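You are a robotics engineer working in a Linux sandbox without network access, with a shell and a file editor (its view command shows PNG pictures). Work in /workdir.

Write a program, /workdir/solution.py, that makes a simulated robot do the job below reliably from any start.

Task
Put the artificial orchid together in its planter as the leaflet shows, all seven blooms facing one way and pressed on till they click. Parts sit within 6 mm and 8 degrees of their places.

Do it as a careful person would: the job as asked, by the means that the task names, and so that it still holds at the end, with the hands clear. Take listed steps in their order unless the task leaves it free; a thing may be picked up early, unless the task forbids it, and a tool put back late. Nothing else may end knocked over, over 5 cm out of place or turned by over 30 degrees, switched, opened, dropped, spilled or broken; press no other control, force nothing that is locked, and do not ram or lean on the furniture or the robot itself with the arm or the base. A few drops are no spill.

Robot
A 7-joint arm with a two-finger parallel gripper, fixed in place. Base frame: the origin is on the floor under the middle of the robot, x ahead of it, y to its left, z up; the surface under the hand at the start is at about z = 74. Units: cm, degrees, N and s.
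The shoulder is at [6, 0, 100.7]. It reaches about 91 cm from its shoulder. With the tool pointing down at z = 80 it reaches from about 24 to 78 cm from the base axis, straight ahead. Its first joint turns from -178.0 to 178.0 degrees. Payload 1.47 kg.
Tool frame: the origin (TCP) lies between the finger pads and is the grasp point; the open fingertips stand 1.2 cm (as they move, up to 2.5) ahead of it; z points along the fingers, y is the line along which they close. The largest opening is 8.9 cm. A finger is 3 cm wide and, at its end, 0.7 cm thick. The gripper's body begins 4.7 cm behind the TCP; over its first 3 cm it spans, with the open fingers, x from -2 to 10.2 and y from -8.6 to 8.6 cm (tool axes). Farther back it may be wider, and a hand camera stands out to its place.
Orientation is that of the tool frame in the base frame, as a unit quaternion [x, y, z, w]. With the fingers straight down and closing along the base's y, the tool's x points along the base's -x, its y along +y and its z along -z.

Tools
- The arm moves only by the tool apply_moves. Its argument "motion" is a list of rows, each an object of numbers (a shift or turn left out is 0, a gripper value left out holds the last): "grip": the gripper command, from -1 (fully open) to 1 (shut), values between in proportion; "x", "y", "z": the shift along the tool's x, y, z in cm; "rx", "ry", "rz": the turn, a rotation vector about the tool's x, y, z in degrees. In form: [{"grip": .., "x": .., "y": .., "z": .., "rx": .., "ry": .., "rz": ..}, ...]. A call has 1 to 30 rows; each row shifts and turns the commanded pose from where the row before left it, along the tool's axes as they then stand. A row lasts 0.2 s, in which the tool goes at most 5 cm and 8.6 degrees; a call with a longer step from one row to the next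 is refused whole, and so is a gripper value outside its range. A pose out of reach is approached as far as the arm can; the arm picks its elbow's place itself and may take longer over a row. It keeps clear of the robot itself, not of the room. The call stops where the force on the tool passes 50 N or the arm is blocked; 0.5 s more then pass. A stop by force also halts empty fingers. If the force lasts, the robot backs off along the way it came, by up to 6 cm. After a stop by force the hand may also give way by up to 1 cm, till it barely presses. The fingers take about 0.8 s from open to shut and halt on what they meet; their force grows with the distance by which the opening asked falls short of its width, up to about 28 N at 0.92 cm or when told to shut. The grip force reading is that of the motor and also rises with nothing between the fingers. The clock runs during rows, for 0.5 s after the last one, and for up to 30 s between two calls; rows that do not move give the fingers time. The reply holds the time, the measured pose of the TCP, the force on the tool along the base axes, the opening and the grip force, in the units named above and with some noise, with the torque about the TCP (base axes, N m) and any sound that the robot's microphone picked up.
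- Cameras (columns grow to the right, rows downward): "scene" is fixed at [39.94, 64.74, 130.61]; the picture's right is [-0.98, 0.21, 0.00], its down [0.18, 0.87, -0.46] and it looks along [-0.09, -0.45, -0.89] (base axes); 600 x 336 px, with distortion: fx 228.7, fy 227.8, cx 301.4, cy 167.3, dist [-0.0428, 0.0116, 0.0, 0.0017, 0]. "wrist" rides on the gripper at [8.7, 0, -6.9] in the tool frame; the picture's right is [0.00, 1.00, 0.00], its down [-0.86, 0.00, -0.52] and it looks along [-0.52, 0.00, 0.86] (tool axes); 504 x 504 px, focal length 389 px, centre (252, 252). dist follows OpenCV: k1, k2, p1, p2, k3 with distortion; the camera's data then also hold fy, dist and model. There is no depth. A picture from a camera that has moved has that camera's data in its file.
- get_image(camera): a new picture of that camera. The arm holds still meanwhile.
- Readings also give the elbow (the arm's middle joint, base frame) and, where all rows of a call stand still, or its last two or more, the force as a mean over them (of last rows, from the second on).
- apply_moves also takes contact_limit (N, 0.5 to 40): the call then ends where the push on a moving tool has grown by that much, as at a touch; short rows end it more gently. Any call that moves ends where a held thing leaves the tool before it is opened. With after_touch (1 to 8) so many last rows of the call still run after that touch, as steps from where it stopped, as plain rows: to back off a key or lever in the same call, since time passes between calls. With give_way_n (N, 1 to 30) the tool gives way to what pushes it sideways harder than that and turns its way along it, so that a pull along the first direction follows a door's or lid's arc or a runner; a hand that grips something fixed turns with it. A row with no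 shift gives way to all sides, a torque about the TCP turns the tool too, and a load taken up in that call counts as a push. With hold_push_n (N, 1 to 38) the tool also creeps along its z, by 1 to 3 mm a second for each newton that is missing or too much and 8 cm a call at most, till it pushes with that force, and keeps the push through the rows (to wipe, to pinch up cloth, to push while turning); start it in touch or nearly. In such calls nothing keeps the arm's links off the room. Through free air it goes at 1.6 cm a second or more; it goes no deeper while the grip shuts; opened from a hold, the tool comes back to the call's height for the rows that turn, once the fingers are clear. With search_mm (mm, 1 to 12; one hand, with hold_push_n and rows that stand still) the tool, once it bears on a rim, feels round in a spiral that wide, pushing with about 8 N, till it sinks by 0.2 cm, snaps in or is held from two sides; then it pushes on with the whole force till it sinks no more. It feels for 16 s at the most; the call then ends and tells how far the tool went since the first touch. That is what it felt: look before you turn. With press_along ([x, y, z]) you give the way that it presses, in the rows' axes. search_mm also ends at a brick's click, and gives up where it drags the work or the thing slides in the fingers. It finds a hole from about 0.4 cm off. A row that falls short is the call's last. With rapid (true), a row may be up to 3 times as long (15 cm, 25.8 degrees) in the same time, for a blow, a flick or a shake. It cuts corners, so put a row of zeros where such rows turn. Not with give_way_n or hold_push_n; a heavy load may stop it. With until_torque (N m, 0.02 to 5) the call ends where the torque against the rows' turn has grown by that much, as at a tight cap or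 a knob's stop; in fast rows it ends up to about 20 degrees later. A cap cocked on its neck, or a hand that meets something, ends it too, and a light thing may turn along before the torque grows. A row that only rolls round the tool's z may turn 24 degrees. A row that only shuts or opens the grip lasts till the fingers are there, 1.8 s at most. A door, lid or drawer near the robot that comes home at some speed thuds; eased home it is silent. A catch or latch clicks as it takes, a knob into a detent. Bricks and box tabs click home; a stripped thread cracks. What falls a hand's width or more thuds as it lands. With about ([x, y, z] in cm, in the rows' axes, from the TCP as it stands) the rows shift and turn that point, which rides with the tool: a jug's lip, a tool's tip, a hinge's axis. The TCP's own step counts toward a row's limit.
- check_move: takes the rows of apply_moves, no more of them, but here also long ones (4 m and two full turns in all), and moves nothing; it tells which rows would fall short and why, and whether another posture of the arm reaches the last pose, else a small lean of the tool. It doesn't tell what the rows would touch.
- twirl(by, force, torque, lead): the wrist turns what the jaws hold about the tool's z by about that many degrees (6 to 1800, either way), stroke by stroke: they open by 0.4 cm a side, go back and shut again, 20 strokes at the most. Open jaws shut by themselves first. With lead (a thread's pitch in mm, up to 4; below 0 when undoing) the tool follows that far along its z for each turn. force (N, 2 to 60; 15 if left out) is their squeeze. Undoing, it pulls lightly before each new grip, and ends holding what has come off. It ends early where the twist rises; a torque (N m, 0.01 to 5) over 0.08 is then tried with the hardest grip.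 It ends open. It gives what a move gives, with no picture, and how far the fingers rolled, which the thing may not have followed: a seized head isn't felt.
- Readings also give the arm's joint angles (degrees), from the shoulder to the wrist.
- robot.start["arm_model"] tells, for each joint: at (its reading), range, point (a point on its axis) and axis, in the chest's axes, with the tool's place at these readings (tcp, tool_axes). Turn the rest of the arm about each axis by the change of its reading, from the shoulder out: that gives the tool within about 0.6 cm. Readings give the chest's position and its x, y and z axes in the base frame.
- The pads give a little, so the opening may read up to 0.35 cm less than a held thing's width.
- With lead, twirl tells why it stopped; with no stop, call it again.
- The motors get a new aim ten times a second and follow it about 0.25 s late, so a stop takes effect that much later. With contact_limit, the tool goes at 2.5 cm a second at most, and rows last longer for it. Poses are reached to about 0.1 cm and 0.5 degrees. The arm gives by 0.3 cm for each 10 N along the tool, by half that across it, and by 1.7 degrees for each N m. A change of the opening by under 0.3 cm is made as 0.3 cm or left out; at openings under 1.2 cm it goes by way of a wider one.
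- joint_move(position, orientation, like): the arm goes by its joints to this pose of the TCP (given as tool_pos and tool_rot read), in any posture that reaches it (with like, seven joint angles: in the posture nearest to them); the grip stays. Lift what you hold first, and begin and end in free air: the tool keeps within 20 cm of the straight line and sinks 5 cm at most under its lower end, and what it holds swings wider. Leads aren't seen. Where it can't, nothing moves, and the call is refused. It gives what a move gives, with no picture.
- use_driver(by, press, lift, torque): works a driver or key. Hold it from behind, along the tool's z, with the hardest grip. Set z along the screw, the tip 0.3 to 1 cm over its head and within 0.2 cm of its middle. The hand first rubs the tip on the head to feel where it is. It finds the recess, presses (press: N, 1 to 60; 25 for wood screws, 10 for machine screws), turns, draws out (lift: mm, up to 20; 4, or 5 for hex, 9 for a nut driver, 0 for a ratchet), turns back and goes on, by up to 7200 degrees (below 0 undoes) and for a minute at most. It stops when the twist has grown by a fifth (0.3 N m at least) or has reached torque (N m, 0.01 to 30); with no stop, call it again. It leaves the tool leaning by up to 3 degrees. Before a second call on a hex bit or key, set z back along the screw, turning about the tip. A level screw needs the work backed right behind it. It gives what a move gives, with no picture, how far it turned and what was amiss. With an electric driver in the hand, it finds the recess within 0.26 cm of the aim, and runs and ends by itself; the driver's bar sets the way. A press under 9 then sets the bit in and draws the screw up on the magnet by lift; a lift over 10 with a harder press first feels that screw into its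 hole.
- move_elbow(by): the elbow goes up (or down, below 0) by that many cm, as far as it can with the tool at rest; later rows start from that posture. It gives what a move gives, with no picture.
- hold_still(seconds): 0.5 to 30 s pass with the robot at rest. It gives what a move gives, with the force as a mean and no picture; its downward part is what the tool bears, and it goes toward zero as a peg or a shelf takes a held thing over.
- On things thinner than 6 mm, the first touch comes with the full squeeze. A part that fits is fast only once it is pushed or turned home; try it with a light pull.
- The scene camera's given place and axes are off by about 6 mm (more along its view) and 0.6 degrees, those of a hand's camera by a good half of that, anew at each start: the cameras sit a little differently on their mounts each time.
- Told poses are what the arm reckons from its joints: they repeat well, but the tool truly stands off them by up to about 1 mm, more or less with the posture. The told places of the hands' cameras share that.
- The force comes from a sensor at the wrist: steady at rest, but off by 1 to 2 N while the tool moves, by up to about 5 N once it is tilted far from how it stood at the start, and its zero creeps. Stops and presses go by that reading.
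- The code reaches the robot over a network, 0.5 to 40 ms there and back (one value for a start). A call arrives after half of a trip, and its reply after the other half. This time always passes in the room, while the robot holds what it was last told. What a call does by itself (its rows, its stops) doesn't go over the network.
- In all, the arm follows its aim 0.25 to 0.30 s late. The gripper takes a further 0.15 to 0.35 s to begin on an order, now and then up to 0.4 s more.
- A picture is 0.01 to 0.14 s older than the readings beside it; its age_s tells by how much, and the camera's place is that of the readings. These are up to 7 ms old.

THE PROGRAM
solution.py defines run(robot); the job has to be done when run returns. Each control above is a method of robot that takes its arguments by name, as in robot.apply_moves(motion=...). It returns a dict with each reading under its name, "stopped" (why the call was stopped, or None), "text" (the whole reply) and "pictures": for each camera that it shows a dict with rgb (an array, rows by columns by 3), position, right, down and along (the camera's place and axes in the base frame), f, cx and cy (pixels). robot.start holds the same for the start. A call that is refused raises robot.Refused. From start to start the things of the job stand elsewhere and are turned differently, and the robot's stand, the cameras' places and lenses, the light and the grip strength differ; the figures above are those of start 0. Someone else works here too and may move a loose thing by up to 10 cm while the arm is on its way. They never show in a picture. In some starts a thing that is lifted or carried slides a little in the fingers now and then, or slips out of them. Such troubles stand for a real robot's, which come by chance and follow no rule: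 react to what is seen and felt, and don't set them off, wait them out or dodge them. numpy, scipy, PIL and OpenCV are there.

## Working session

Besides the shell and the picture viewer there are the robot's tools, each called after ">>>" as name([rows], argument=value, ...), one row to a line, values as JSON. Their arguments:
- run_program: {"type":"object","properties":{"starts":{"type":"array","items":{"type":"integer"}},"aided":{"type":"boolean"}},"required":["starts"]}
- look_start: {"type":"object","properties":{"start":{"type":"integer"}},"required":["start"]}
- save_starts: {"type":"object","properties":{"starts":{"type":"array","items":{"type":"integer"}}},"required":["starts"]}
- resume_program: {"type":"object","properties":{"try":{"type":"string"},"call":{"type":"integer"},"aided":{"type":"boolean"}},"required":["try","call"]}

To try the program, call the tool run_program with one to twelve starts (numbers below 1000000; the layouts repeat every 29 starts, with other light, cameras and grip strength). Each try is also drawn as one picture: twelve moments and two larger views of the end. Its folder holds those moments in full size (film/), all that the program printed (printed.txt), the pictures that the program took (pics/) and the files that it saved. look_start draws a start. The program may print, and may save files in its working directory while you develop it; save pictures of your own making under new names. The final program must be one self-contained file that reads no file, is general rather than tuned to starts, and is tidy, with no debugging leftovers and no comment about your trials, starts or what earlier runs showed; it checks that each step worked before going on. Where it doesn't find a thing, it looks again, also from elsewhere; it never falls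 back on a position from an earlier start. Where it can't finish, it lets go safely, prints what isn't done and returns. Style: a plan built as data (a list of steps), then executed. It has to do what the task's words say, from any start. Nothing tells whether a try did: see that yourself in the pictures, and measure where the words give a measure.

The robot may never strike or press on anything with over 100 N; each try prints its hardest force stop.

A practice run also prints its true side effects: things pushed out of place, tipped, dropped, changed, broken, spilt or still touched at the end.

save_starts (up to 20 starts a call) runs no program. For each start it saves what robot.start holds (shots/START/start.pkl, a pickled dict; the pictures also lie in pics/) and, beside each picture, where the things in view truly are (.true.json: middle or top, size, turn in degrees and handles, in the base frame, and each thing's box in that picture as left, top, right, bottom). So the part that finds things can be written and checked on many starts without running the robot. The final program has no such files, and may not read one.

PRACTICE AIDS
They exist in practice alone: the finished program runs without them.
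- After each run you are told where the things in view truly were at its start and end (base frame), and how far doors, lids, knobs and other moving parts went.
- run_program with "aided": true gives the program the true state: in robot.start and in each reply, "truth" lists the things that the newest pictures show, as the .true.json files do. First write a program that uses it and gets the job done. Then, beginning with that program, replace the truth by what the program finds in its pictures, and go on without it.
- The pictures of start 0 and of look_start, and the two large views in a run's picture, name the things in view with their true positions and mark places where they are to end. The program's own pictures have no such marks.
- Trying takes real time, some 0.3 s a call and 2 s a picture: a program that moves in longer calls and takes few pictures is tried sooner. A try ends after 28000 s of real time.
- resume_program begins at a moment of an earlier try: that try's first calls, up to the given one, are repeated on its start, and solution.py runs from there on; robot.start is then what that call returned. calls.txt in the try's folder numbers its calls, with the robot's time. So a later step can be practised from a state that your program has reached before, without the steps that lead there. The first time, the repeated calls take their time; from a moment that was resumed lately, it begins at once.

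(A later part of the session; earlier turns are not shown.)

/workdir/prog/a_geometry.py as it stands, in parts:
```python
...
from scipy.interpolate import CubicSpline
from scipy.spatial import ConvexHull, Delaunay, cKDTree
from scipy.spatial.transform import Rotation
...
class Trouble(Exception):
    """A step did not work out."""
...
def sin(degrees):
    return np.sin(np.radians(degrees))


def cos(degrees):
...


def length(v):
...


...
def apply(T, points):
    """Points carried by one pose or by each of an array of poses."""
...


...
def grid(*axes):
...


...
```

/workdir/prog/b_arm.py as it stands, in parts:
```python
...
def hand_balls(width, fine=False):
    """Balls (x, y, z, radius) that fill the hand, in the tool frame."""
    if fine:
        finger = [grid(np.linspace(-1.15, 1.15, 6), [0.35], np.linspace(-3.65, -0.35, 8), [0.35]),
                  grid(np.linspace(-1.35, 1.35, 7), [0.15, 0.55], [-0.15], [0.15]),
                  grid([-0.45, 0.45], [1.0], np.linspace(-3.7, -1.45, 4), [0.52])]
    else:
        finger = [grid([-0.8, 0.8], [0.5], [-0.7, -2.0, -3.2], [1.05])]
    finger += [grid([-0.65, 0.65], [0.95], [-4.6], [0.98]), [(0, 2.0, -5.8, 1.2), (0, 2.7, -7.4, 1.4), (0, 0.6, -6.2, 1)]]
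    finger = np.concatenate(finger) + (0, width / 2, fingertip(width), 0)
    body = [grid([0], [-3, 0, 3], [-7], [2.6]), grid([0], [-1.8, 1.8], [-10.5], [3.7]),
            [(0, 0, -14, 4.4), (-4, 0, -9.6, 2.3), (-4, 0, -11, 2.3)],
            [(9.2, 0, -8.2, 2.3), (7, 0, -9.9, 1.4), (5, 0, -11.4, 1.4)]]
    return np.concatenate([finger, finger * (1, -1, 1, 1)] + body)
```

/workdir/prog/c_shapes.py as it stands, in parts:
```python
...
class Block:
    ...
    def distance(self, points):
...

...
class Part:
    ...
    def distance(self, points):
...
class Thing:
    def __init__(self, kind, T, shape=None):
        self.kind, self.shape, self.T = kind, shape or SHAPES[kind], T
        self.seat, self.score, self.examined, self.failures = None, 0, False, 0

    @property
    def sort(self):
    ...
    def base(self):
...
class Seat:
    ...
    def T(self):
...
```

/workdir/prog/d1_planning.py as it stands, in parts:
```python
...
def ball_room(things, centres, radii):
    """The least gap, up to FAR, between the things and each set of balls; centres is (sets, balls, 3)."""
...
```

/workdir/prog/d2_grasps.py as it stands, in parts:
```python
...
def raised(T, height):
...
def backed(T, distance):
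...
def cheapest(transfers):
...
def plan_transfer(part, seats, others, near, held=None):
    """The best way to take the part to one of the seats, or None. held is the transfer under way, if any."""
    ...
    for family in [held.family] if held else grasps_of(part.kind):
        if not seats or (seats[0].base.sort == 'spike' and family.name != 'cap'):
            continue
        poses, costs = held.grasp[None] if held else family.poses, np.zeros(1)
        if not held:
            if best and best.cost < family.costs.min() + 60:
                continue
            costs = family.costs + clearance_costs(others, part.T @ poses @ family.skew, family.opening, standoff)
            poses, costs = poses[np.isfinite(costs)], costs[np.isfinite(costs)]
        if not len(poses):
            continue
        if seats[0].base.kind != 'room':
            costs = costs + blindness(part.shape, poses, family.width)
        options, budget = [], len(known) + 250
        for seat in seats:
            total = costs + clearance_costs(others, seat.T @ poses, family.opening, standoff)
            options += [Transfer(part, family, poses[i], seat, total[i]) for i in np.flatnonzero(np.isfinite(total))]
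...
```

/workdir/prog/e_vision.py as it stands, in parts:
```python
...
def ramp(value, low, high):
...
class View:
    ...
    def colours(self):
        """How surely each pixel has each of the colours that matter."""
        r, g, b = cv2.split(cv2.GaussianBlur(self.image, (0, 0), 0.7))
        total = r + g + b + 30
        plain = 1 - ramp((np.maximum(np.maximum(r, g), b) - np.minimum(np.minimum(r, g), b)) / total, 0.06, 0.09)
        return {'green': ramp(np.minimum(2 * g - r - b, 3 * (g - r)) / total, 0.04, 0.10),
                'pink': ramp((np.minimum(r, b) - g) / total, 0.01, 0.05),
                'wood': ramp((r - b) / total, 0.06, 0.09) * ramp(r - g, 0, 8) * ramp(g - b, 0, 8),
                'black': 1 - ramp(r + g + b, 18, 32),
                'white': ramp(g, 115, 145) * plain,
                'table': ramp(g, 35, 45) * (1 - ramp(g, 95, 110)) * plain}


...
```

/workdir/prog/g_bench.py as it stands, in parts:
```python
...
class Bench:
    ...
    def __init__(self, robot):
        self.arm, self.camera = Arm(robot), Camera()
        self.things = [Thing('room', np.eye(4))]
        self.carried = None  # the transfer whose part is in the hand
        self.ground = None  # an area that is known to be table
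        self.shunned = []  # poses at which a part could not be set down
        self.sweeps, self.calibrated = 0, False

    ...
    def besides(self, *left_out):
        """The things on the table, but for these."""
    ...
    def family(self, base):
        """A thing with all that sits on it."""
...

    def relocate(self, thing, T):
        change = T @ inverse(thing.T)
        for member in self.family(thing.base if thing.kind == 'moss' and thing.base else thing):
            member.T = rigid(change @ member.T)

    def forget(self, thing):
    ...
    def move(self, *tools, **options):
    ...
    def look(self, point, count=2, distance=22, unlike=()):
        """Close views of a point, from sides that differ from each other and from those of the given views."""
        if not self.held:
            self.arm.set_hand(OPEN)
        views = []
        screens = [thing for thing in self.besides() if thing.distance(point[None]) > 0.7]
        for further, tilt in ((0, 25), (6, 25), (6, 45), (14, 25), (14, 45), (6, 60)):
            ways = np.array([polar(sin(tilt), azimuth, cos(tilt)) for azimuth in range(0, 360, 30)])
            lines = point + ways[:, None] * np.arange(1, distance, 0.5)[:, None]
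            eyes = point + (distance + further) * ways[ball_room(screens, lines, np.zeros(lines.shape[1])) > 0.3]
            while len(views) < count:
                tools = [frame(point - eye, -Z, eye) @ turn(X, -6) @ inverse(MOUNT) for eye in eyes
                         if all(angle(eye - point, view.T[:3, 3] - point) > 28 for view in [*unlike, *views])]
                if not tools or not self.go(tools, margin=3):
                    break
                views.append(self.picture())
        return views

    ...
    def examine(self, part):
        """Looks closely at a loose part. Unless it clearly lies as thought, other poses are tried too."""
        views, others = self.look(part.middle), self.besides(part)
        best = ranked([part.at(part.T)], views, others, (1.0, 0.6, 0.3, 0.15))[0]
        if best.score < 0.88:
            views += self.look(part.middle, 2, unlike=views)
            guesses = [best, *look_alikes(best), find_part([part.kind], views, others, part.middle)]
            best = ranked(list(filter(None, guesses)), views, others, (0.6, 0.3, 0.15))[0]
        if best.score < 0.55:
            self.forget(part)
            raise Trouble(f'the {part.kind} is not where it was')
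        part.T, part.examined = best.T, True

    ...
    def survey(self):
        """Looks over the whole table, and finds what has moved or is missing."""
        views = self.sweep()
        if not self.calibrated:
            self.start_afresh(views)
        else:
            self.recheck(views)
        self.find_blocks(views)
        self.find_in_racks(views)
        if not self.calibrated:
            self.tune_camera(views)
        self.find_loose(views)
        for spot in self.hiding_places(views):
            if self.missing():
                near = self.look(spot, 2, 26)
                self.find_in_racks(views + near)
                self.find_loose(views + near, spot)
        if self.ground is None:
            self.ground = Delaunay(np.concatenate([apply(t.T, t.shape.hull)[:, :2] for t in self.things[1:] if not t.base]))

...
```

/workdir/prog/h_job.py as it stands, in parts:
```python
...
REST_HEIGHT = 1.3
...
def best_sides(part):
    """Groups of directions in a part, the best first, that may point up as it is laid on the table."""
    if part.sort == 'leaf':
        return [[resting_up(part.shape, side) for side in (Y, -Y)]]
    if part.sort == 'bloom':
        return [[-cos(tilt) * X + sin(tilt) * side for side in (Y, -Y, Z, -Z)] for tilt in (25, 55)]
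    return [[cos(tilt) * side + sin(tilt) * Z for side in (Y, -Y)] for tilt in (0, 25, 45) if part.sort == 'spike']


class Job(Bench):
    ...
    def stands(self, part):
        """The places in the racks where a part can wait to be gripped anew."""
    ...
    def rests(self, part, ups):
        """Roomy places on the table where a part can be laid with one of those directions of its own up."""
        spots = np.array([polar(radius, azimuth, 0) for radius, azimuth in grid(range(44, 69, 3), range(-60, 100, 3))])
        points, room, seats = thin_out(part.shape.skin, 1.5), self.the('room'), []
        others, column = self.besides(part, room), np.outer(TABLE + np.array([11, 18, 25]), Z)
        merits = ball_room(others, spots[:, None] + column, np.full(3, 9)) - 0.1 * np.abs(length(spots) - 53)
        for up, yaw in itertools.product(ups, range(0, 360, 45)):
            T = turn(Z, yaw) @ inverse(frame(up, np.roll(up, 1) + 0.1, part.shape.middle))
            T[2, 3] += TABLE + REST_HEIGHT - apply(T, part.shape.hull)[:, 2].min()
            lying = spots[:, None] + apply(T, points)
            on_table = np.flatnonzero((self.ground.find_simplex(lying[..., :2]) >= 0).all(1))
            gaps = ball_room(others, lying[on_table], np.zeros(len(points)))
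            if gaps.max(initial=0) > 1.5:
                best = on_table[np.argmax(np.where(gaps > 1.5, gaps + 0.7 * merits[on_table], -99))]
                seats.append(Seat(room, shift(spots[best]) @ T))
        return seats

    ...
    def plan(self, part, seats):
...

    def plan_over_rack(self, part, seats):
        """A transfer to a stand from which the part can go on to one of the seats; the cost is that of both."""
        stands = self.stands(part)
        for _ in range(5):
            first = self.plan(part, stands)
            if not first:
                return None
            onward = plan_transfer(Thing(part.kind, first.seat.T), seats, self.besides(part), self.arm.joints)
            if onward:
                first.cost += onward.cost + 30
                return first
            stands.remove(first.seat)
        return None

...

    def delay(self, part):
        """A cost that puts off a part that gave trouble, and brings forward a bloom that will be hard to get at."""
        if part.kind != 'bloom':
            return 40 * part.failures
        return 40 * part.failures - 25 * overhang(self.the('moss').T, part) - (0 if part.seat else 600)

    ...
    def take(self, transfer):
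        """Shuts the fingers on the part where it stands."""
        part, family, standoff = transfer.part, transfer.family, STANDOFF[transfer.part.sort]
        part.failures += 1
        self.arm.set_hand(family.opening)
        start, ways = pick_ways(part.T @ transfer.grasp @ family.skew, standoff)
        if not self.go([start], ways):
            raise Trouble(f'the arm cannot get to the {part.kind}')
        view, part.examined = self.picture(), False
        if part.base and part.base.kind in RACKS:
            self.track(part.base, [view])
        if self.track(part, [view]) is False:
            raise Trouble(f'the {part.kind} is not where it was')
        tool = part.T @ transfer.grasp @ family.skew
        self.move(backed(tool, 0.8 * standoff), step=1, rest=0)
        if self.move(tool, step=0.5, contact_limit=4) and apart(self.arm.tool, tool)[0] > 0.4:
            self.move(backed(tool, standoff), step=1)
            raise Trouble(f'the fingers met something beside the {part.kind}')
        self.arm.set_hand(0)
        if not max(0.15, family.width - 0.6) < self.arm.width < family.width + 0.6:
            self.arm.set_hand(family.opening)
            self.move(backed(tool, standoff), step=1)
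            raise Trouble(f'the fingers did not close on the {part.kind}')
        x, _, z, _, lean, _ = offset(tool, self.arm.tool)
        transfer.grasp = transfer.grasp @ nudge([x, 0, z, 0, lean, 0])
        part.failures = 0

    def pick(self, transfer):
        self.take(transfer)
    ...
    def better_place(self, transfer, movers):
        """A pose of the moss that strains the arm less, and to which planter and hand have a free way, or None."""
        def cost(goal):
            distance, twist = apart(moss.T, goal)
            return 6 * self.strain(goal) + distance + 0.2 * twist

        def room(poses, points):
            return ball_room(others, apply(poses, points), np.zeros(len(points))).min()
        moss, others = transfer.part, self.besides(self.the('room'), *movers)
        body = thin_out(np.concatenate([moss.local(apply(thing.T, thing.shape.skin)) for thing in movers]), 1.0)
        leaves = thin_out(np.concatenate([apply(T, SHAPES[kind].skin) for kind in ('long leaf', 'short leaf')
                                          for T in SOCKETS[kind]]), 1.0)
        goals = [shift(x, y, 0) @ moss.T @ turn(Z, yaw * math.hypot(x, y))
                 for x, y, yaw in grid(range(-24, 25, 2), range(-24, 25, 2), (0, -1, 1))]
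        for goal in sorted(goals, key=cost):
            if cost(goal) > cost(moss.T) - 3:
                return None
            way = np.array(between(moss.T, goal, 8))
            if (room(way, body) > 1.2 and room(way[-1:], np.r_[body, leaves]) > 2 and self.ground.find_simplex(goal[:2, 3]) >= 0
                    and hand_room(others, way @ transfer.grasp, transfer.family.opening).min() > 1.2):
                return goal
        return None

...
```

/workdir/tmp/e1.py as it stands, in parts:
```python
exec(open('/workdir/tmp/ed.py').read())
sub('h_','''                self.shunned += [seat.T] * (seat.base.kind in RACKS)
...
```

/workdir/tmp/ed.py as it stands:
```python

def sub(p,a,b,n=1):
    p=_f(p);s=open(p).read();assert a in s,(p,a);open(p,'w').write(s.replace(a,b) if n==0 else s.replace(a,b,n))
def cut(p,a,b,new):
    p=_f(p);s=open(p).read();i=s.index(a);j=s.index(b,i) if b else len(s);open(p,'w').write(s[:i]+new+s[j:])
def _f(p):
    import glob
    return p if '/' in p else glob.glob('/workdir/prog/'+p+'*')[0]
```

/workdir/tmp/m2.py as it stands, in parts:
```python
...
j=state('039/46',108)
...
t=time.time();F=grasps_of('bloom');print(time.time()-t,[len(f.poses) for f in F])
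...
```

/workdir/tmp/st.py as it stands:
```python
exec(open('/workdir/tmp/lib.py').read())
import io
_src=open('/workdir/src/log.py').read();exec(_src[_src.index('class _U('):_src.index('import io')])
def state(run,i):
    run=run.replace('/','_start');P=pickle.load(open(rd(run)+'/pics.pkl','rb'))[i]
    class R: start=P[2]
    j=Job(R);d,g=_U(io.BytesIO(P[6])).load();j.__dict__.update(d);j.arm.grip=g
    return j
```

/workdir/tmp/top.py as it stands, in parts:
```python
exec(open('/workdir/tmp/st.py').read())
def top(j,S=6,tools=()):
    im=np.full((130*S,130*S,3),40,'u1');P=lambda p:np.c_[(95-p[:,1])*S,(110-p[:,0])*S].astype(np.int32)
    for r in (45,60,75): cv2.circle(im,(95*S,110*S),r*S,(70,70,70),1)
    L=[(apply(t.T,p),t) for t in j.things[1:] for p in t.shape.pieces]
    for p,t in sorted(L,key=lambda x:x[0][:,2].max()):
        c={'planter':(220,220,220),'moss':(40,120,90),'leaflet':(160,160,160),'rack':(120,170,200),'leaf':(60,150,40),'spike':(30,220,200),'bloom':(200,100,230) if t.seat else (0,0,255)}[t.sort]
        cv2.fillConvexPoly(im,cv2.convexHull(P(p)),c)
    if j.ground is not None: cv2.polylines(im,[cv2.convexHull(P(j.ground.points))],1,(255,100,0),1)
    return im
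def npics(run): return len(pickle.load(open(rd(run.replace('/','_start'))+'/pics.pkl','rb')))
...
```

```bash
cd /workdir && sed -i 's/j.ground=Delaunay(\(.*\))$/j.ground=ConvexHull(\1).equations/' tmp/g7.py && (python tmp/g7.py 29 30 31 32 33 34 35 36 37 38 39 40 41 42 43 > /dev/null 2>&1 &) ; pkill -f g7.py; python - <<'E'
exec(open('tmp/ed.py').read())
sub('a_','ConvexHull, Delaunay, cKDTree','ConvexHull, cKDTree')
sub('e_',''',
                'table': ramp(g, 35, 45) * (1 - ramp(g, 95, 110)) * plain}''','}')
sub('g_','''        self.ground = None  # an area that is known to be table''','''        self.ground = None  # the edges of an area that is known to be table''')
sub('g_','''            self.ground = Delaunay(np.concatenate([apply(t.T, t.shape.hull)[:, :2] for t in self.things[1:] if not t.base]))''',
'''            covered = np.concatenate([apply(thing.T, thing.shape.hull) for thing in self.things[1:] if not thing.base])
            self.ground = ConvexHull(covered[:, :2]).equations''')
sub('g_','''    def relocate(self, thing, T):''','''    def inland(self, points):
        """How far the points lie within the area that is known to be table."""
        return -(points[..., :2] @ self.ground[:, :2].T + self.ground[:, 2]).max(-1)

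    def relocate(self, thing, T):''')
sub('h_','''np.flatnonzero((self.ground.find_simplex(lying[..., :2]) >= 0).all(1))''','''np.flatnonzero((self.inland(lying).min(1) > 0) & (self.inland(spots) > 5))''')
sub('h_','''self.ground.find_simplex(goal[:2, 3]) >= 0''','''self.inland(goal[:3, 3]) > 0''')
sub('h_','''        merits = ball_room(others, spots[:, None] + column, np.full(3, 9)) - 0.1 * np.abs(length(spots) - 53)
''','''        merits = ball_room(others, spots[:, None] + column, np.full(3, 9)) - 0.1 * np.abs(length(spots) - 53)
        merits += 0.5 * np.minimum(self.inland(spots), 10)
''')
sub('g_','''if thing.distance(point[None]) > 0.7]''','''
                   if thing.distance(point[None]) > 0.7 and length(thing.middle - point) > 0.1]''')
sub('g_','''for thing in self.besides() 
''','''for thing in self.besides()
''')
sub('g_','''        if best.score < 0.55:
            self.forget(part)
            raise Trouble(f'the {part.kind} is not where it was')
        part.T,''','''        if views and best.score < 0.55:
            self.forget(part)
            raise Trouble(f'the {part.kind} is not where it was')
        part.T,''')
sub('g_','''        if best.score < 0.88:
''','''        if views and best.score < 0.88:
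''')
sub('b_','''    finger += [grid([-0.65, 0.65], [0.95], [-4.6], [0.98]), [(0, 2.0, -5.8, 1.2), (0, 2.7, -7.4, 1.4), (0, 0.6, -6.2, 1)]]
''','''    finger += [grid([-0.65, 0.65], [0.95], [-4.6], [0.98]), grid([-0.6, 0.6], [2.0], [-5.8], [1.2]),
               grid([-0.7, 0.7], [2.7], [-7.4], [1.4]), [(0, 0.6, -6.2, 1)]]
''')
sub('c_','''        self.seat, self.score, self.examined, self.failures = None, 0, False, 0
''','''        self.seat, self.score, self.examined, self.failures = None, 0, False, 0
        self.missed = []  # the grasps that have failed on it
''')
sub('d2','''            poses, costs = poses[np.isfinite(costs)]''','''            for missed in part.missed:
                costs = costs + 100 * (np.abs(poses - missed)[:, :3, :3].max((1, 2)) < 0.2)
            poses, costs = poses[np.isfinite(costs)]''')
sub('h_','''        tool = part.T @ transfer.grasp @ family.skew
        self.move(backed(tool, 0.8''','''        tool = part.T @ transfer.grasp @ family.skew
        part.missed.append(transfer.grasp)
        self.move(backed(tool, 0.8''')
sub('h_','''        part.failures = 0

    def pick''','''        part.failures, part.missed = 0, []

    def pick''')
sub('h_','''        return [[-cos(tilt) * X + sin(tilt) * side for side in (Y, -Y, Z, -Z)] for tilt in (25, 55)]''','''        return [[X, -X]]''')
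cut('h_','    def plan_over_rack','    def delay','''    def plan_over(self, part, stops, onward, penalty):
        """A transfer to one of the stops from which the part can go on to a seat in the onward lists, if any."""
        for _ in range(6):
            first = self.plan(part, stops)
            if not first:
                return None
            there = Thing(part.kind, raised(first.seat.T, -REST_HEIGHT * (first.seat.base.kind == 'room')))
            second = cheapest(plan_transfer(there, seats, self.besides(part), self.arm.joints) for seats in onward)
            if second or not onward:
                first.cost += penalty + (second.cost if second else 0)
                return first
            stops.remove(first.seat)
        return None

    def plan_over_rack(self, part, seats):
        return self.plan_over(part, self.stands(part), [seats], 30)

    def plan_over_table(self, part, seats):
        """A transfer that lays a part where it is easier to take: with a better side up, or else as it lies now."""
        checks = [seats, self.stands(part)] if part.kind == 'bloom' else []
        for ups, onward in [(ups, checks) for ups in best_sides(part)] + [([part.T[2, :3]], [])]:
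            transfer = self.plan_over(part, self.rests(part, ups), onward, 250)
            if transfer:
                return transfer
        return None

''')
sub('h_','(0 if part.seat else 600)','(0 if part.seat else 900)')
sub('tmp/st.py',"j.arm.grip=g\n","j.arm.grip=g\n    if hasattr(j.ground,'points'): j.ground=ConvexHull(j.ground.points).equations\n    for t in j.things: t.__dict__.setdefault('missed',[])\n    if j.carried: j.carried.__dict__.setdefault('blind',False);j.carried.__dict__.setdefault('attempts',0)\n")
sub('tmp/top.py',"    if j.ground is not None: cv2.polylines(im,[cv2.convexHull(P(j.ground.points))],1,(255,100,0),1)\n","    G=grid(range(-20,110,2),range(-35,95,2))\n    if j.ground is not None: cv2.polylines(im,[cv2.convexHull(P(G[j.inland(G)>0]))],1,(255,100,0),1)\n")
E
python tmp/m2.py | head -9
python tmp/g7.py 29 31 33 35 37 39 41 43 45 47 49 51 53 55 57 > tmp/g7a.txt 2>&1 &
python tmp/g7.py 30 32 34 36 38 40 42 44 46 48 50 52 54 56 > tmp/g7b.txt 2>&1; wait; sort -n tmp/g7a.txt tmp/g7b.txt | sed 's/([0-9]*s)//g; s/faces/f/g; s/edges/e/g'
```

```text
1.0441985130310059 [116, 4180]
(array([ 0., 15., 30., 45., 60., 75., 90.]), array([12, 10,  6,  6, 10, 28, 44]))
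(array([  0.,  38.,  70.,  90., 110., 142., 180.]), array([375, 710, 642, 726, 642, 710, 375]))
plan None 0.0s
plan_over_rack None 0.7s
plan_over_table <petals roll 90 lean 49/15 room [40.2 15.1 76. ] up [1. 0. 0.] cost 673> 5.1s
[1. 0. 0.]
plan None 0.0s
plan_over_rack <petals roll 0 lean 30/60 bloom rack [ 37.2 -24.5  77.1] up [ 0. -0.  1.] cost 245> 3.0s
29 l f0 235|l f-36 371*|s f0 127|s f0 233*|s 125|c 59|c 26|c 28|s 187|c 56|c 115|c 51|c 81
30 l e0 88|l e0 123|s e0 25|s f0 190|s 226|c 72|c 29|c 28|s 213*|c 47|c 76|c 41|c 41
31 l f0 170|l e0 181|s f0 125|s f0 205*|s 115|c 81|c 37|c 42|s 190|c 50|c 81|c 54|c 63
32 l e0 58|l f0 219*|s f0 176|s f-20 289*|s 181|c 60|c 41|c 42|s 225|c 67|c 106|c 90|c 146
33 l f0 175|l e0 303|s f0 139|s f0 420*|b 88|c 61|c 56|c 30|b 33|c 29|c 63|c 32|c 29
34 l e0 18|l collar0 575 REST lean 40/75|s e0 11|s collar0 411 REST lean 30/70|s 163|c 42|c 38|c 26|b 26|c 50|c 84|c 65|c 84
35 l e0 19|l f0 214|s f0 226|s f0 256|b 68|c 50|c 32|c 30|b 18|c 30|c 63|c 32|c 29
36 l e0 23|l f0 286*|s f0 128|s collar0 461 REST lean 37/72|s 185|c 47|c 29|c 28|b 36|c 27|c 61|c 35|c 48
37 l f0 187|l f0 411 REST lean 8/7|s f0 139|s f0 207*|s 221|c 60|c 28|c 31|b 107|c 27|c 61|c 30|c 37
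38 l f0 142|l f-20 251|s f0 126|s f0 200*|s 130|c 50|c 32|c 34|s 186|c 34|c 77|c 51|c 66
39 l f0 109|l f0 302*|s f0 198|s f-20 441*|s 179|c 60|c 29|c 30|b 135|c 27|c 63|c 37|c 46
40 l e0 42|l f0 350*|s f0 122|s f0 210*|s 226*|c 53|c 29|c 29|b 31|c 27|c 61|c 30|c 30
41 l f0 130|l f0 154|s e0 13|s f0 257|s 190|c 48|c 32|c 41|b 25|c 45|c 98|c 74|c 229
42 l e0 16|l f0 232*|s f0 131|s collar0 362 REST lean 57/44|b 100|c 45|c 32|c 27|b 16|c 26|c 75|c 28|c 31
43 l e0 65|l f20 341*|s f0 136|s f0 391 REST lean 24/23|s 129|c 64|c 46|c 40|s 187|c 50|c 84|c 61|c 77
44 l e0 20|l f0 132|s f0 123|s f0 439|s 109|c 64|c 25|c 24|b 12|c 24|c 55|c 26|c 34
45 l f0 136|l f0 226*|s f0 125|s f20 229|s 130|c 66|c 49|c 50|b 8|c 47|c 73|c 49|c 47
46 l f0 116|l f0 161|s f0 142|s f0 175*|s 124|c 57|c 41|c 41|b 14|c 23|c 56|c 25|c 23
47 l f0 115|l f0 272*|s f0 150|s f0 278|s 141|c 77|c 69|c 49|b 119|c 48|c 95|c 46|c 66
48 l e0 16|l f-20 293*|s e0 16|s f0 197|s 214|c 66|c 77|c 83|b 140|c 88|c 90|c 104|c 87
49 l e0 68|l f-20 325|s f0 150|s f0 166*|s 185|c 68|c 34|c 44|s 235|c 49|c 83|c 72|c 117
50 l f0 134|l f0 228*|s f0 165|s f0 257*|s 112|c 42|c 61|c 39|b 81|c 48|c 69|c 50|c 58
51 l f0 133|l f0 175|s f0 137|s f0 170*|s 173|c 492*|c 25|c 72|b 46|c 31|c 75|c 68|p 167*
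52 l f0 143|l f0 253|s f0 125|s f0 141|s 164|c 74|c 38|c 38|b 42|c 55|c 69|c 40|c 153
53 l f0 143|l f0 176|s f0 136|s f0 173*|b 113|c 86|c 25|c 50|b 12|c 40|c 56|c 27|c 23
54 l e0 17|l f20 278|s f0 126|s f0 238|b 86|c 46|c 28|c 36|b 16|c 27|c 69|c 30|c 27
55 l e0 57|l f0 117|s f0 121|s f20 239*|b 85|c 79|c 72|c 30|b 17|c 29|c 65|c 32|c 29
56 l f0 109|l f0 207|s f0 170|s f0 190*|s 240|c 62|c 35|c 51|s 212|c 48|c 87|c 74|c 103
57 l e0 63|l f36 442*|s e0 21|s f0 160|s 128|c 80|c 26|c 27|b 175|c 43|c 105|c 32|c 32
```

```bash
cd /workdir && ls && wc -l prog/*.py && cat mk.sh mkd.sh && ls tmp | head -100 && ls runs 2>/dev/null | tail -20
```

```text
mk.sh
mkd.sh
pics
prog
runs
shots
solution.py
src
start0
tmp
   133 prog/a_geometry.py
   141 prog/b_arm.py
   281 prog/c_shapes.py
   143 prog/d1_planning.py
   218 prog/d2_grasps.py
   487 prog/e_vision.py
    66 prog/f_control.py
   300 prog/g_bench.py
   441 prog/h_job.py
  2210 total
cd /workdir; cat prog/*.py src/log.py > solution.py; python -c "import ast;ast.parse(open('solution.py').read())"
(cat prog/*.py src/log.py; echo "$1"; cat tmp/drop.py) > solution.py
a.png
all29.pkl
all30.pkl
all31.pkl
all32.pkl
all33.pkl
all34.pkl
all35.pkl
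all36.pkl
all37.pkl
all38.pkl
all39.pkl
all40.pkl
all41.pkl
all42.pkl
all43.pkl
all44.pkl
all45.pkl
all46.pkl
all47.pkl
all48.pkl
all49.pkl
all50.pkl
all51.pkl
all52.pkl
all53.pkl
all54.pkl
all55.pkl
all56.pkl
all57.pkl
b.png
b1.py
bak
blk29.pkl
blk30.pkl
blk31.pkl
blk32.pkl
blk33.pkl
blk34.pkl
blk35.pkl
blk36.pkl
blk37.pkl
blk38.pkl
blk39.pkl
blk40.pkl
blk41.pkl
blk42.pkl
blk43.pkl
blk44.pkl
blk45.pkl
blk46.pkl
blk47.pkl
blk48.pkl
blk49.pkl
blk50.pkl
blk51.pkl
blk52.pkl
blk53.pkl
blk54.pkl
blk55.pkl
blk56.pkl
blk57.pkl
bloom.pkl
bloom.py
c.png
c1.py
c2.py
c3.py
c4.py
cal.py
clicks.py
d.png
drop.py
e1.py
e2.py
e3.py
e4.py
e5.py
e6.py
ed.py
eng.py
g1.py
g10.py
g11.py
g12.py
g13.py
g14.py
g2.py
g3.py
g4.py
g5.py
g6.py
g7.py
g7a.txt
g7b.txt
g8.py
g9.py
h1.py
h2.py
h2_0.pkl
036_start36
036_start37
036_start38
036_start39
036_start40
036_start41
037_start41
038_start38
039_start36
039_start41
039_start42
039_start43
039_start44
039_start45
039_start46
039_start47
040_start48
040_start50
040_start51
040_start52
```

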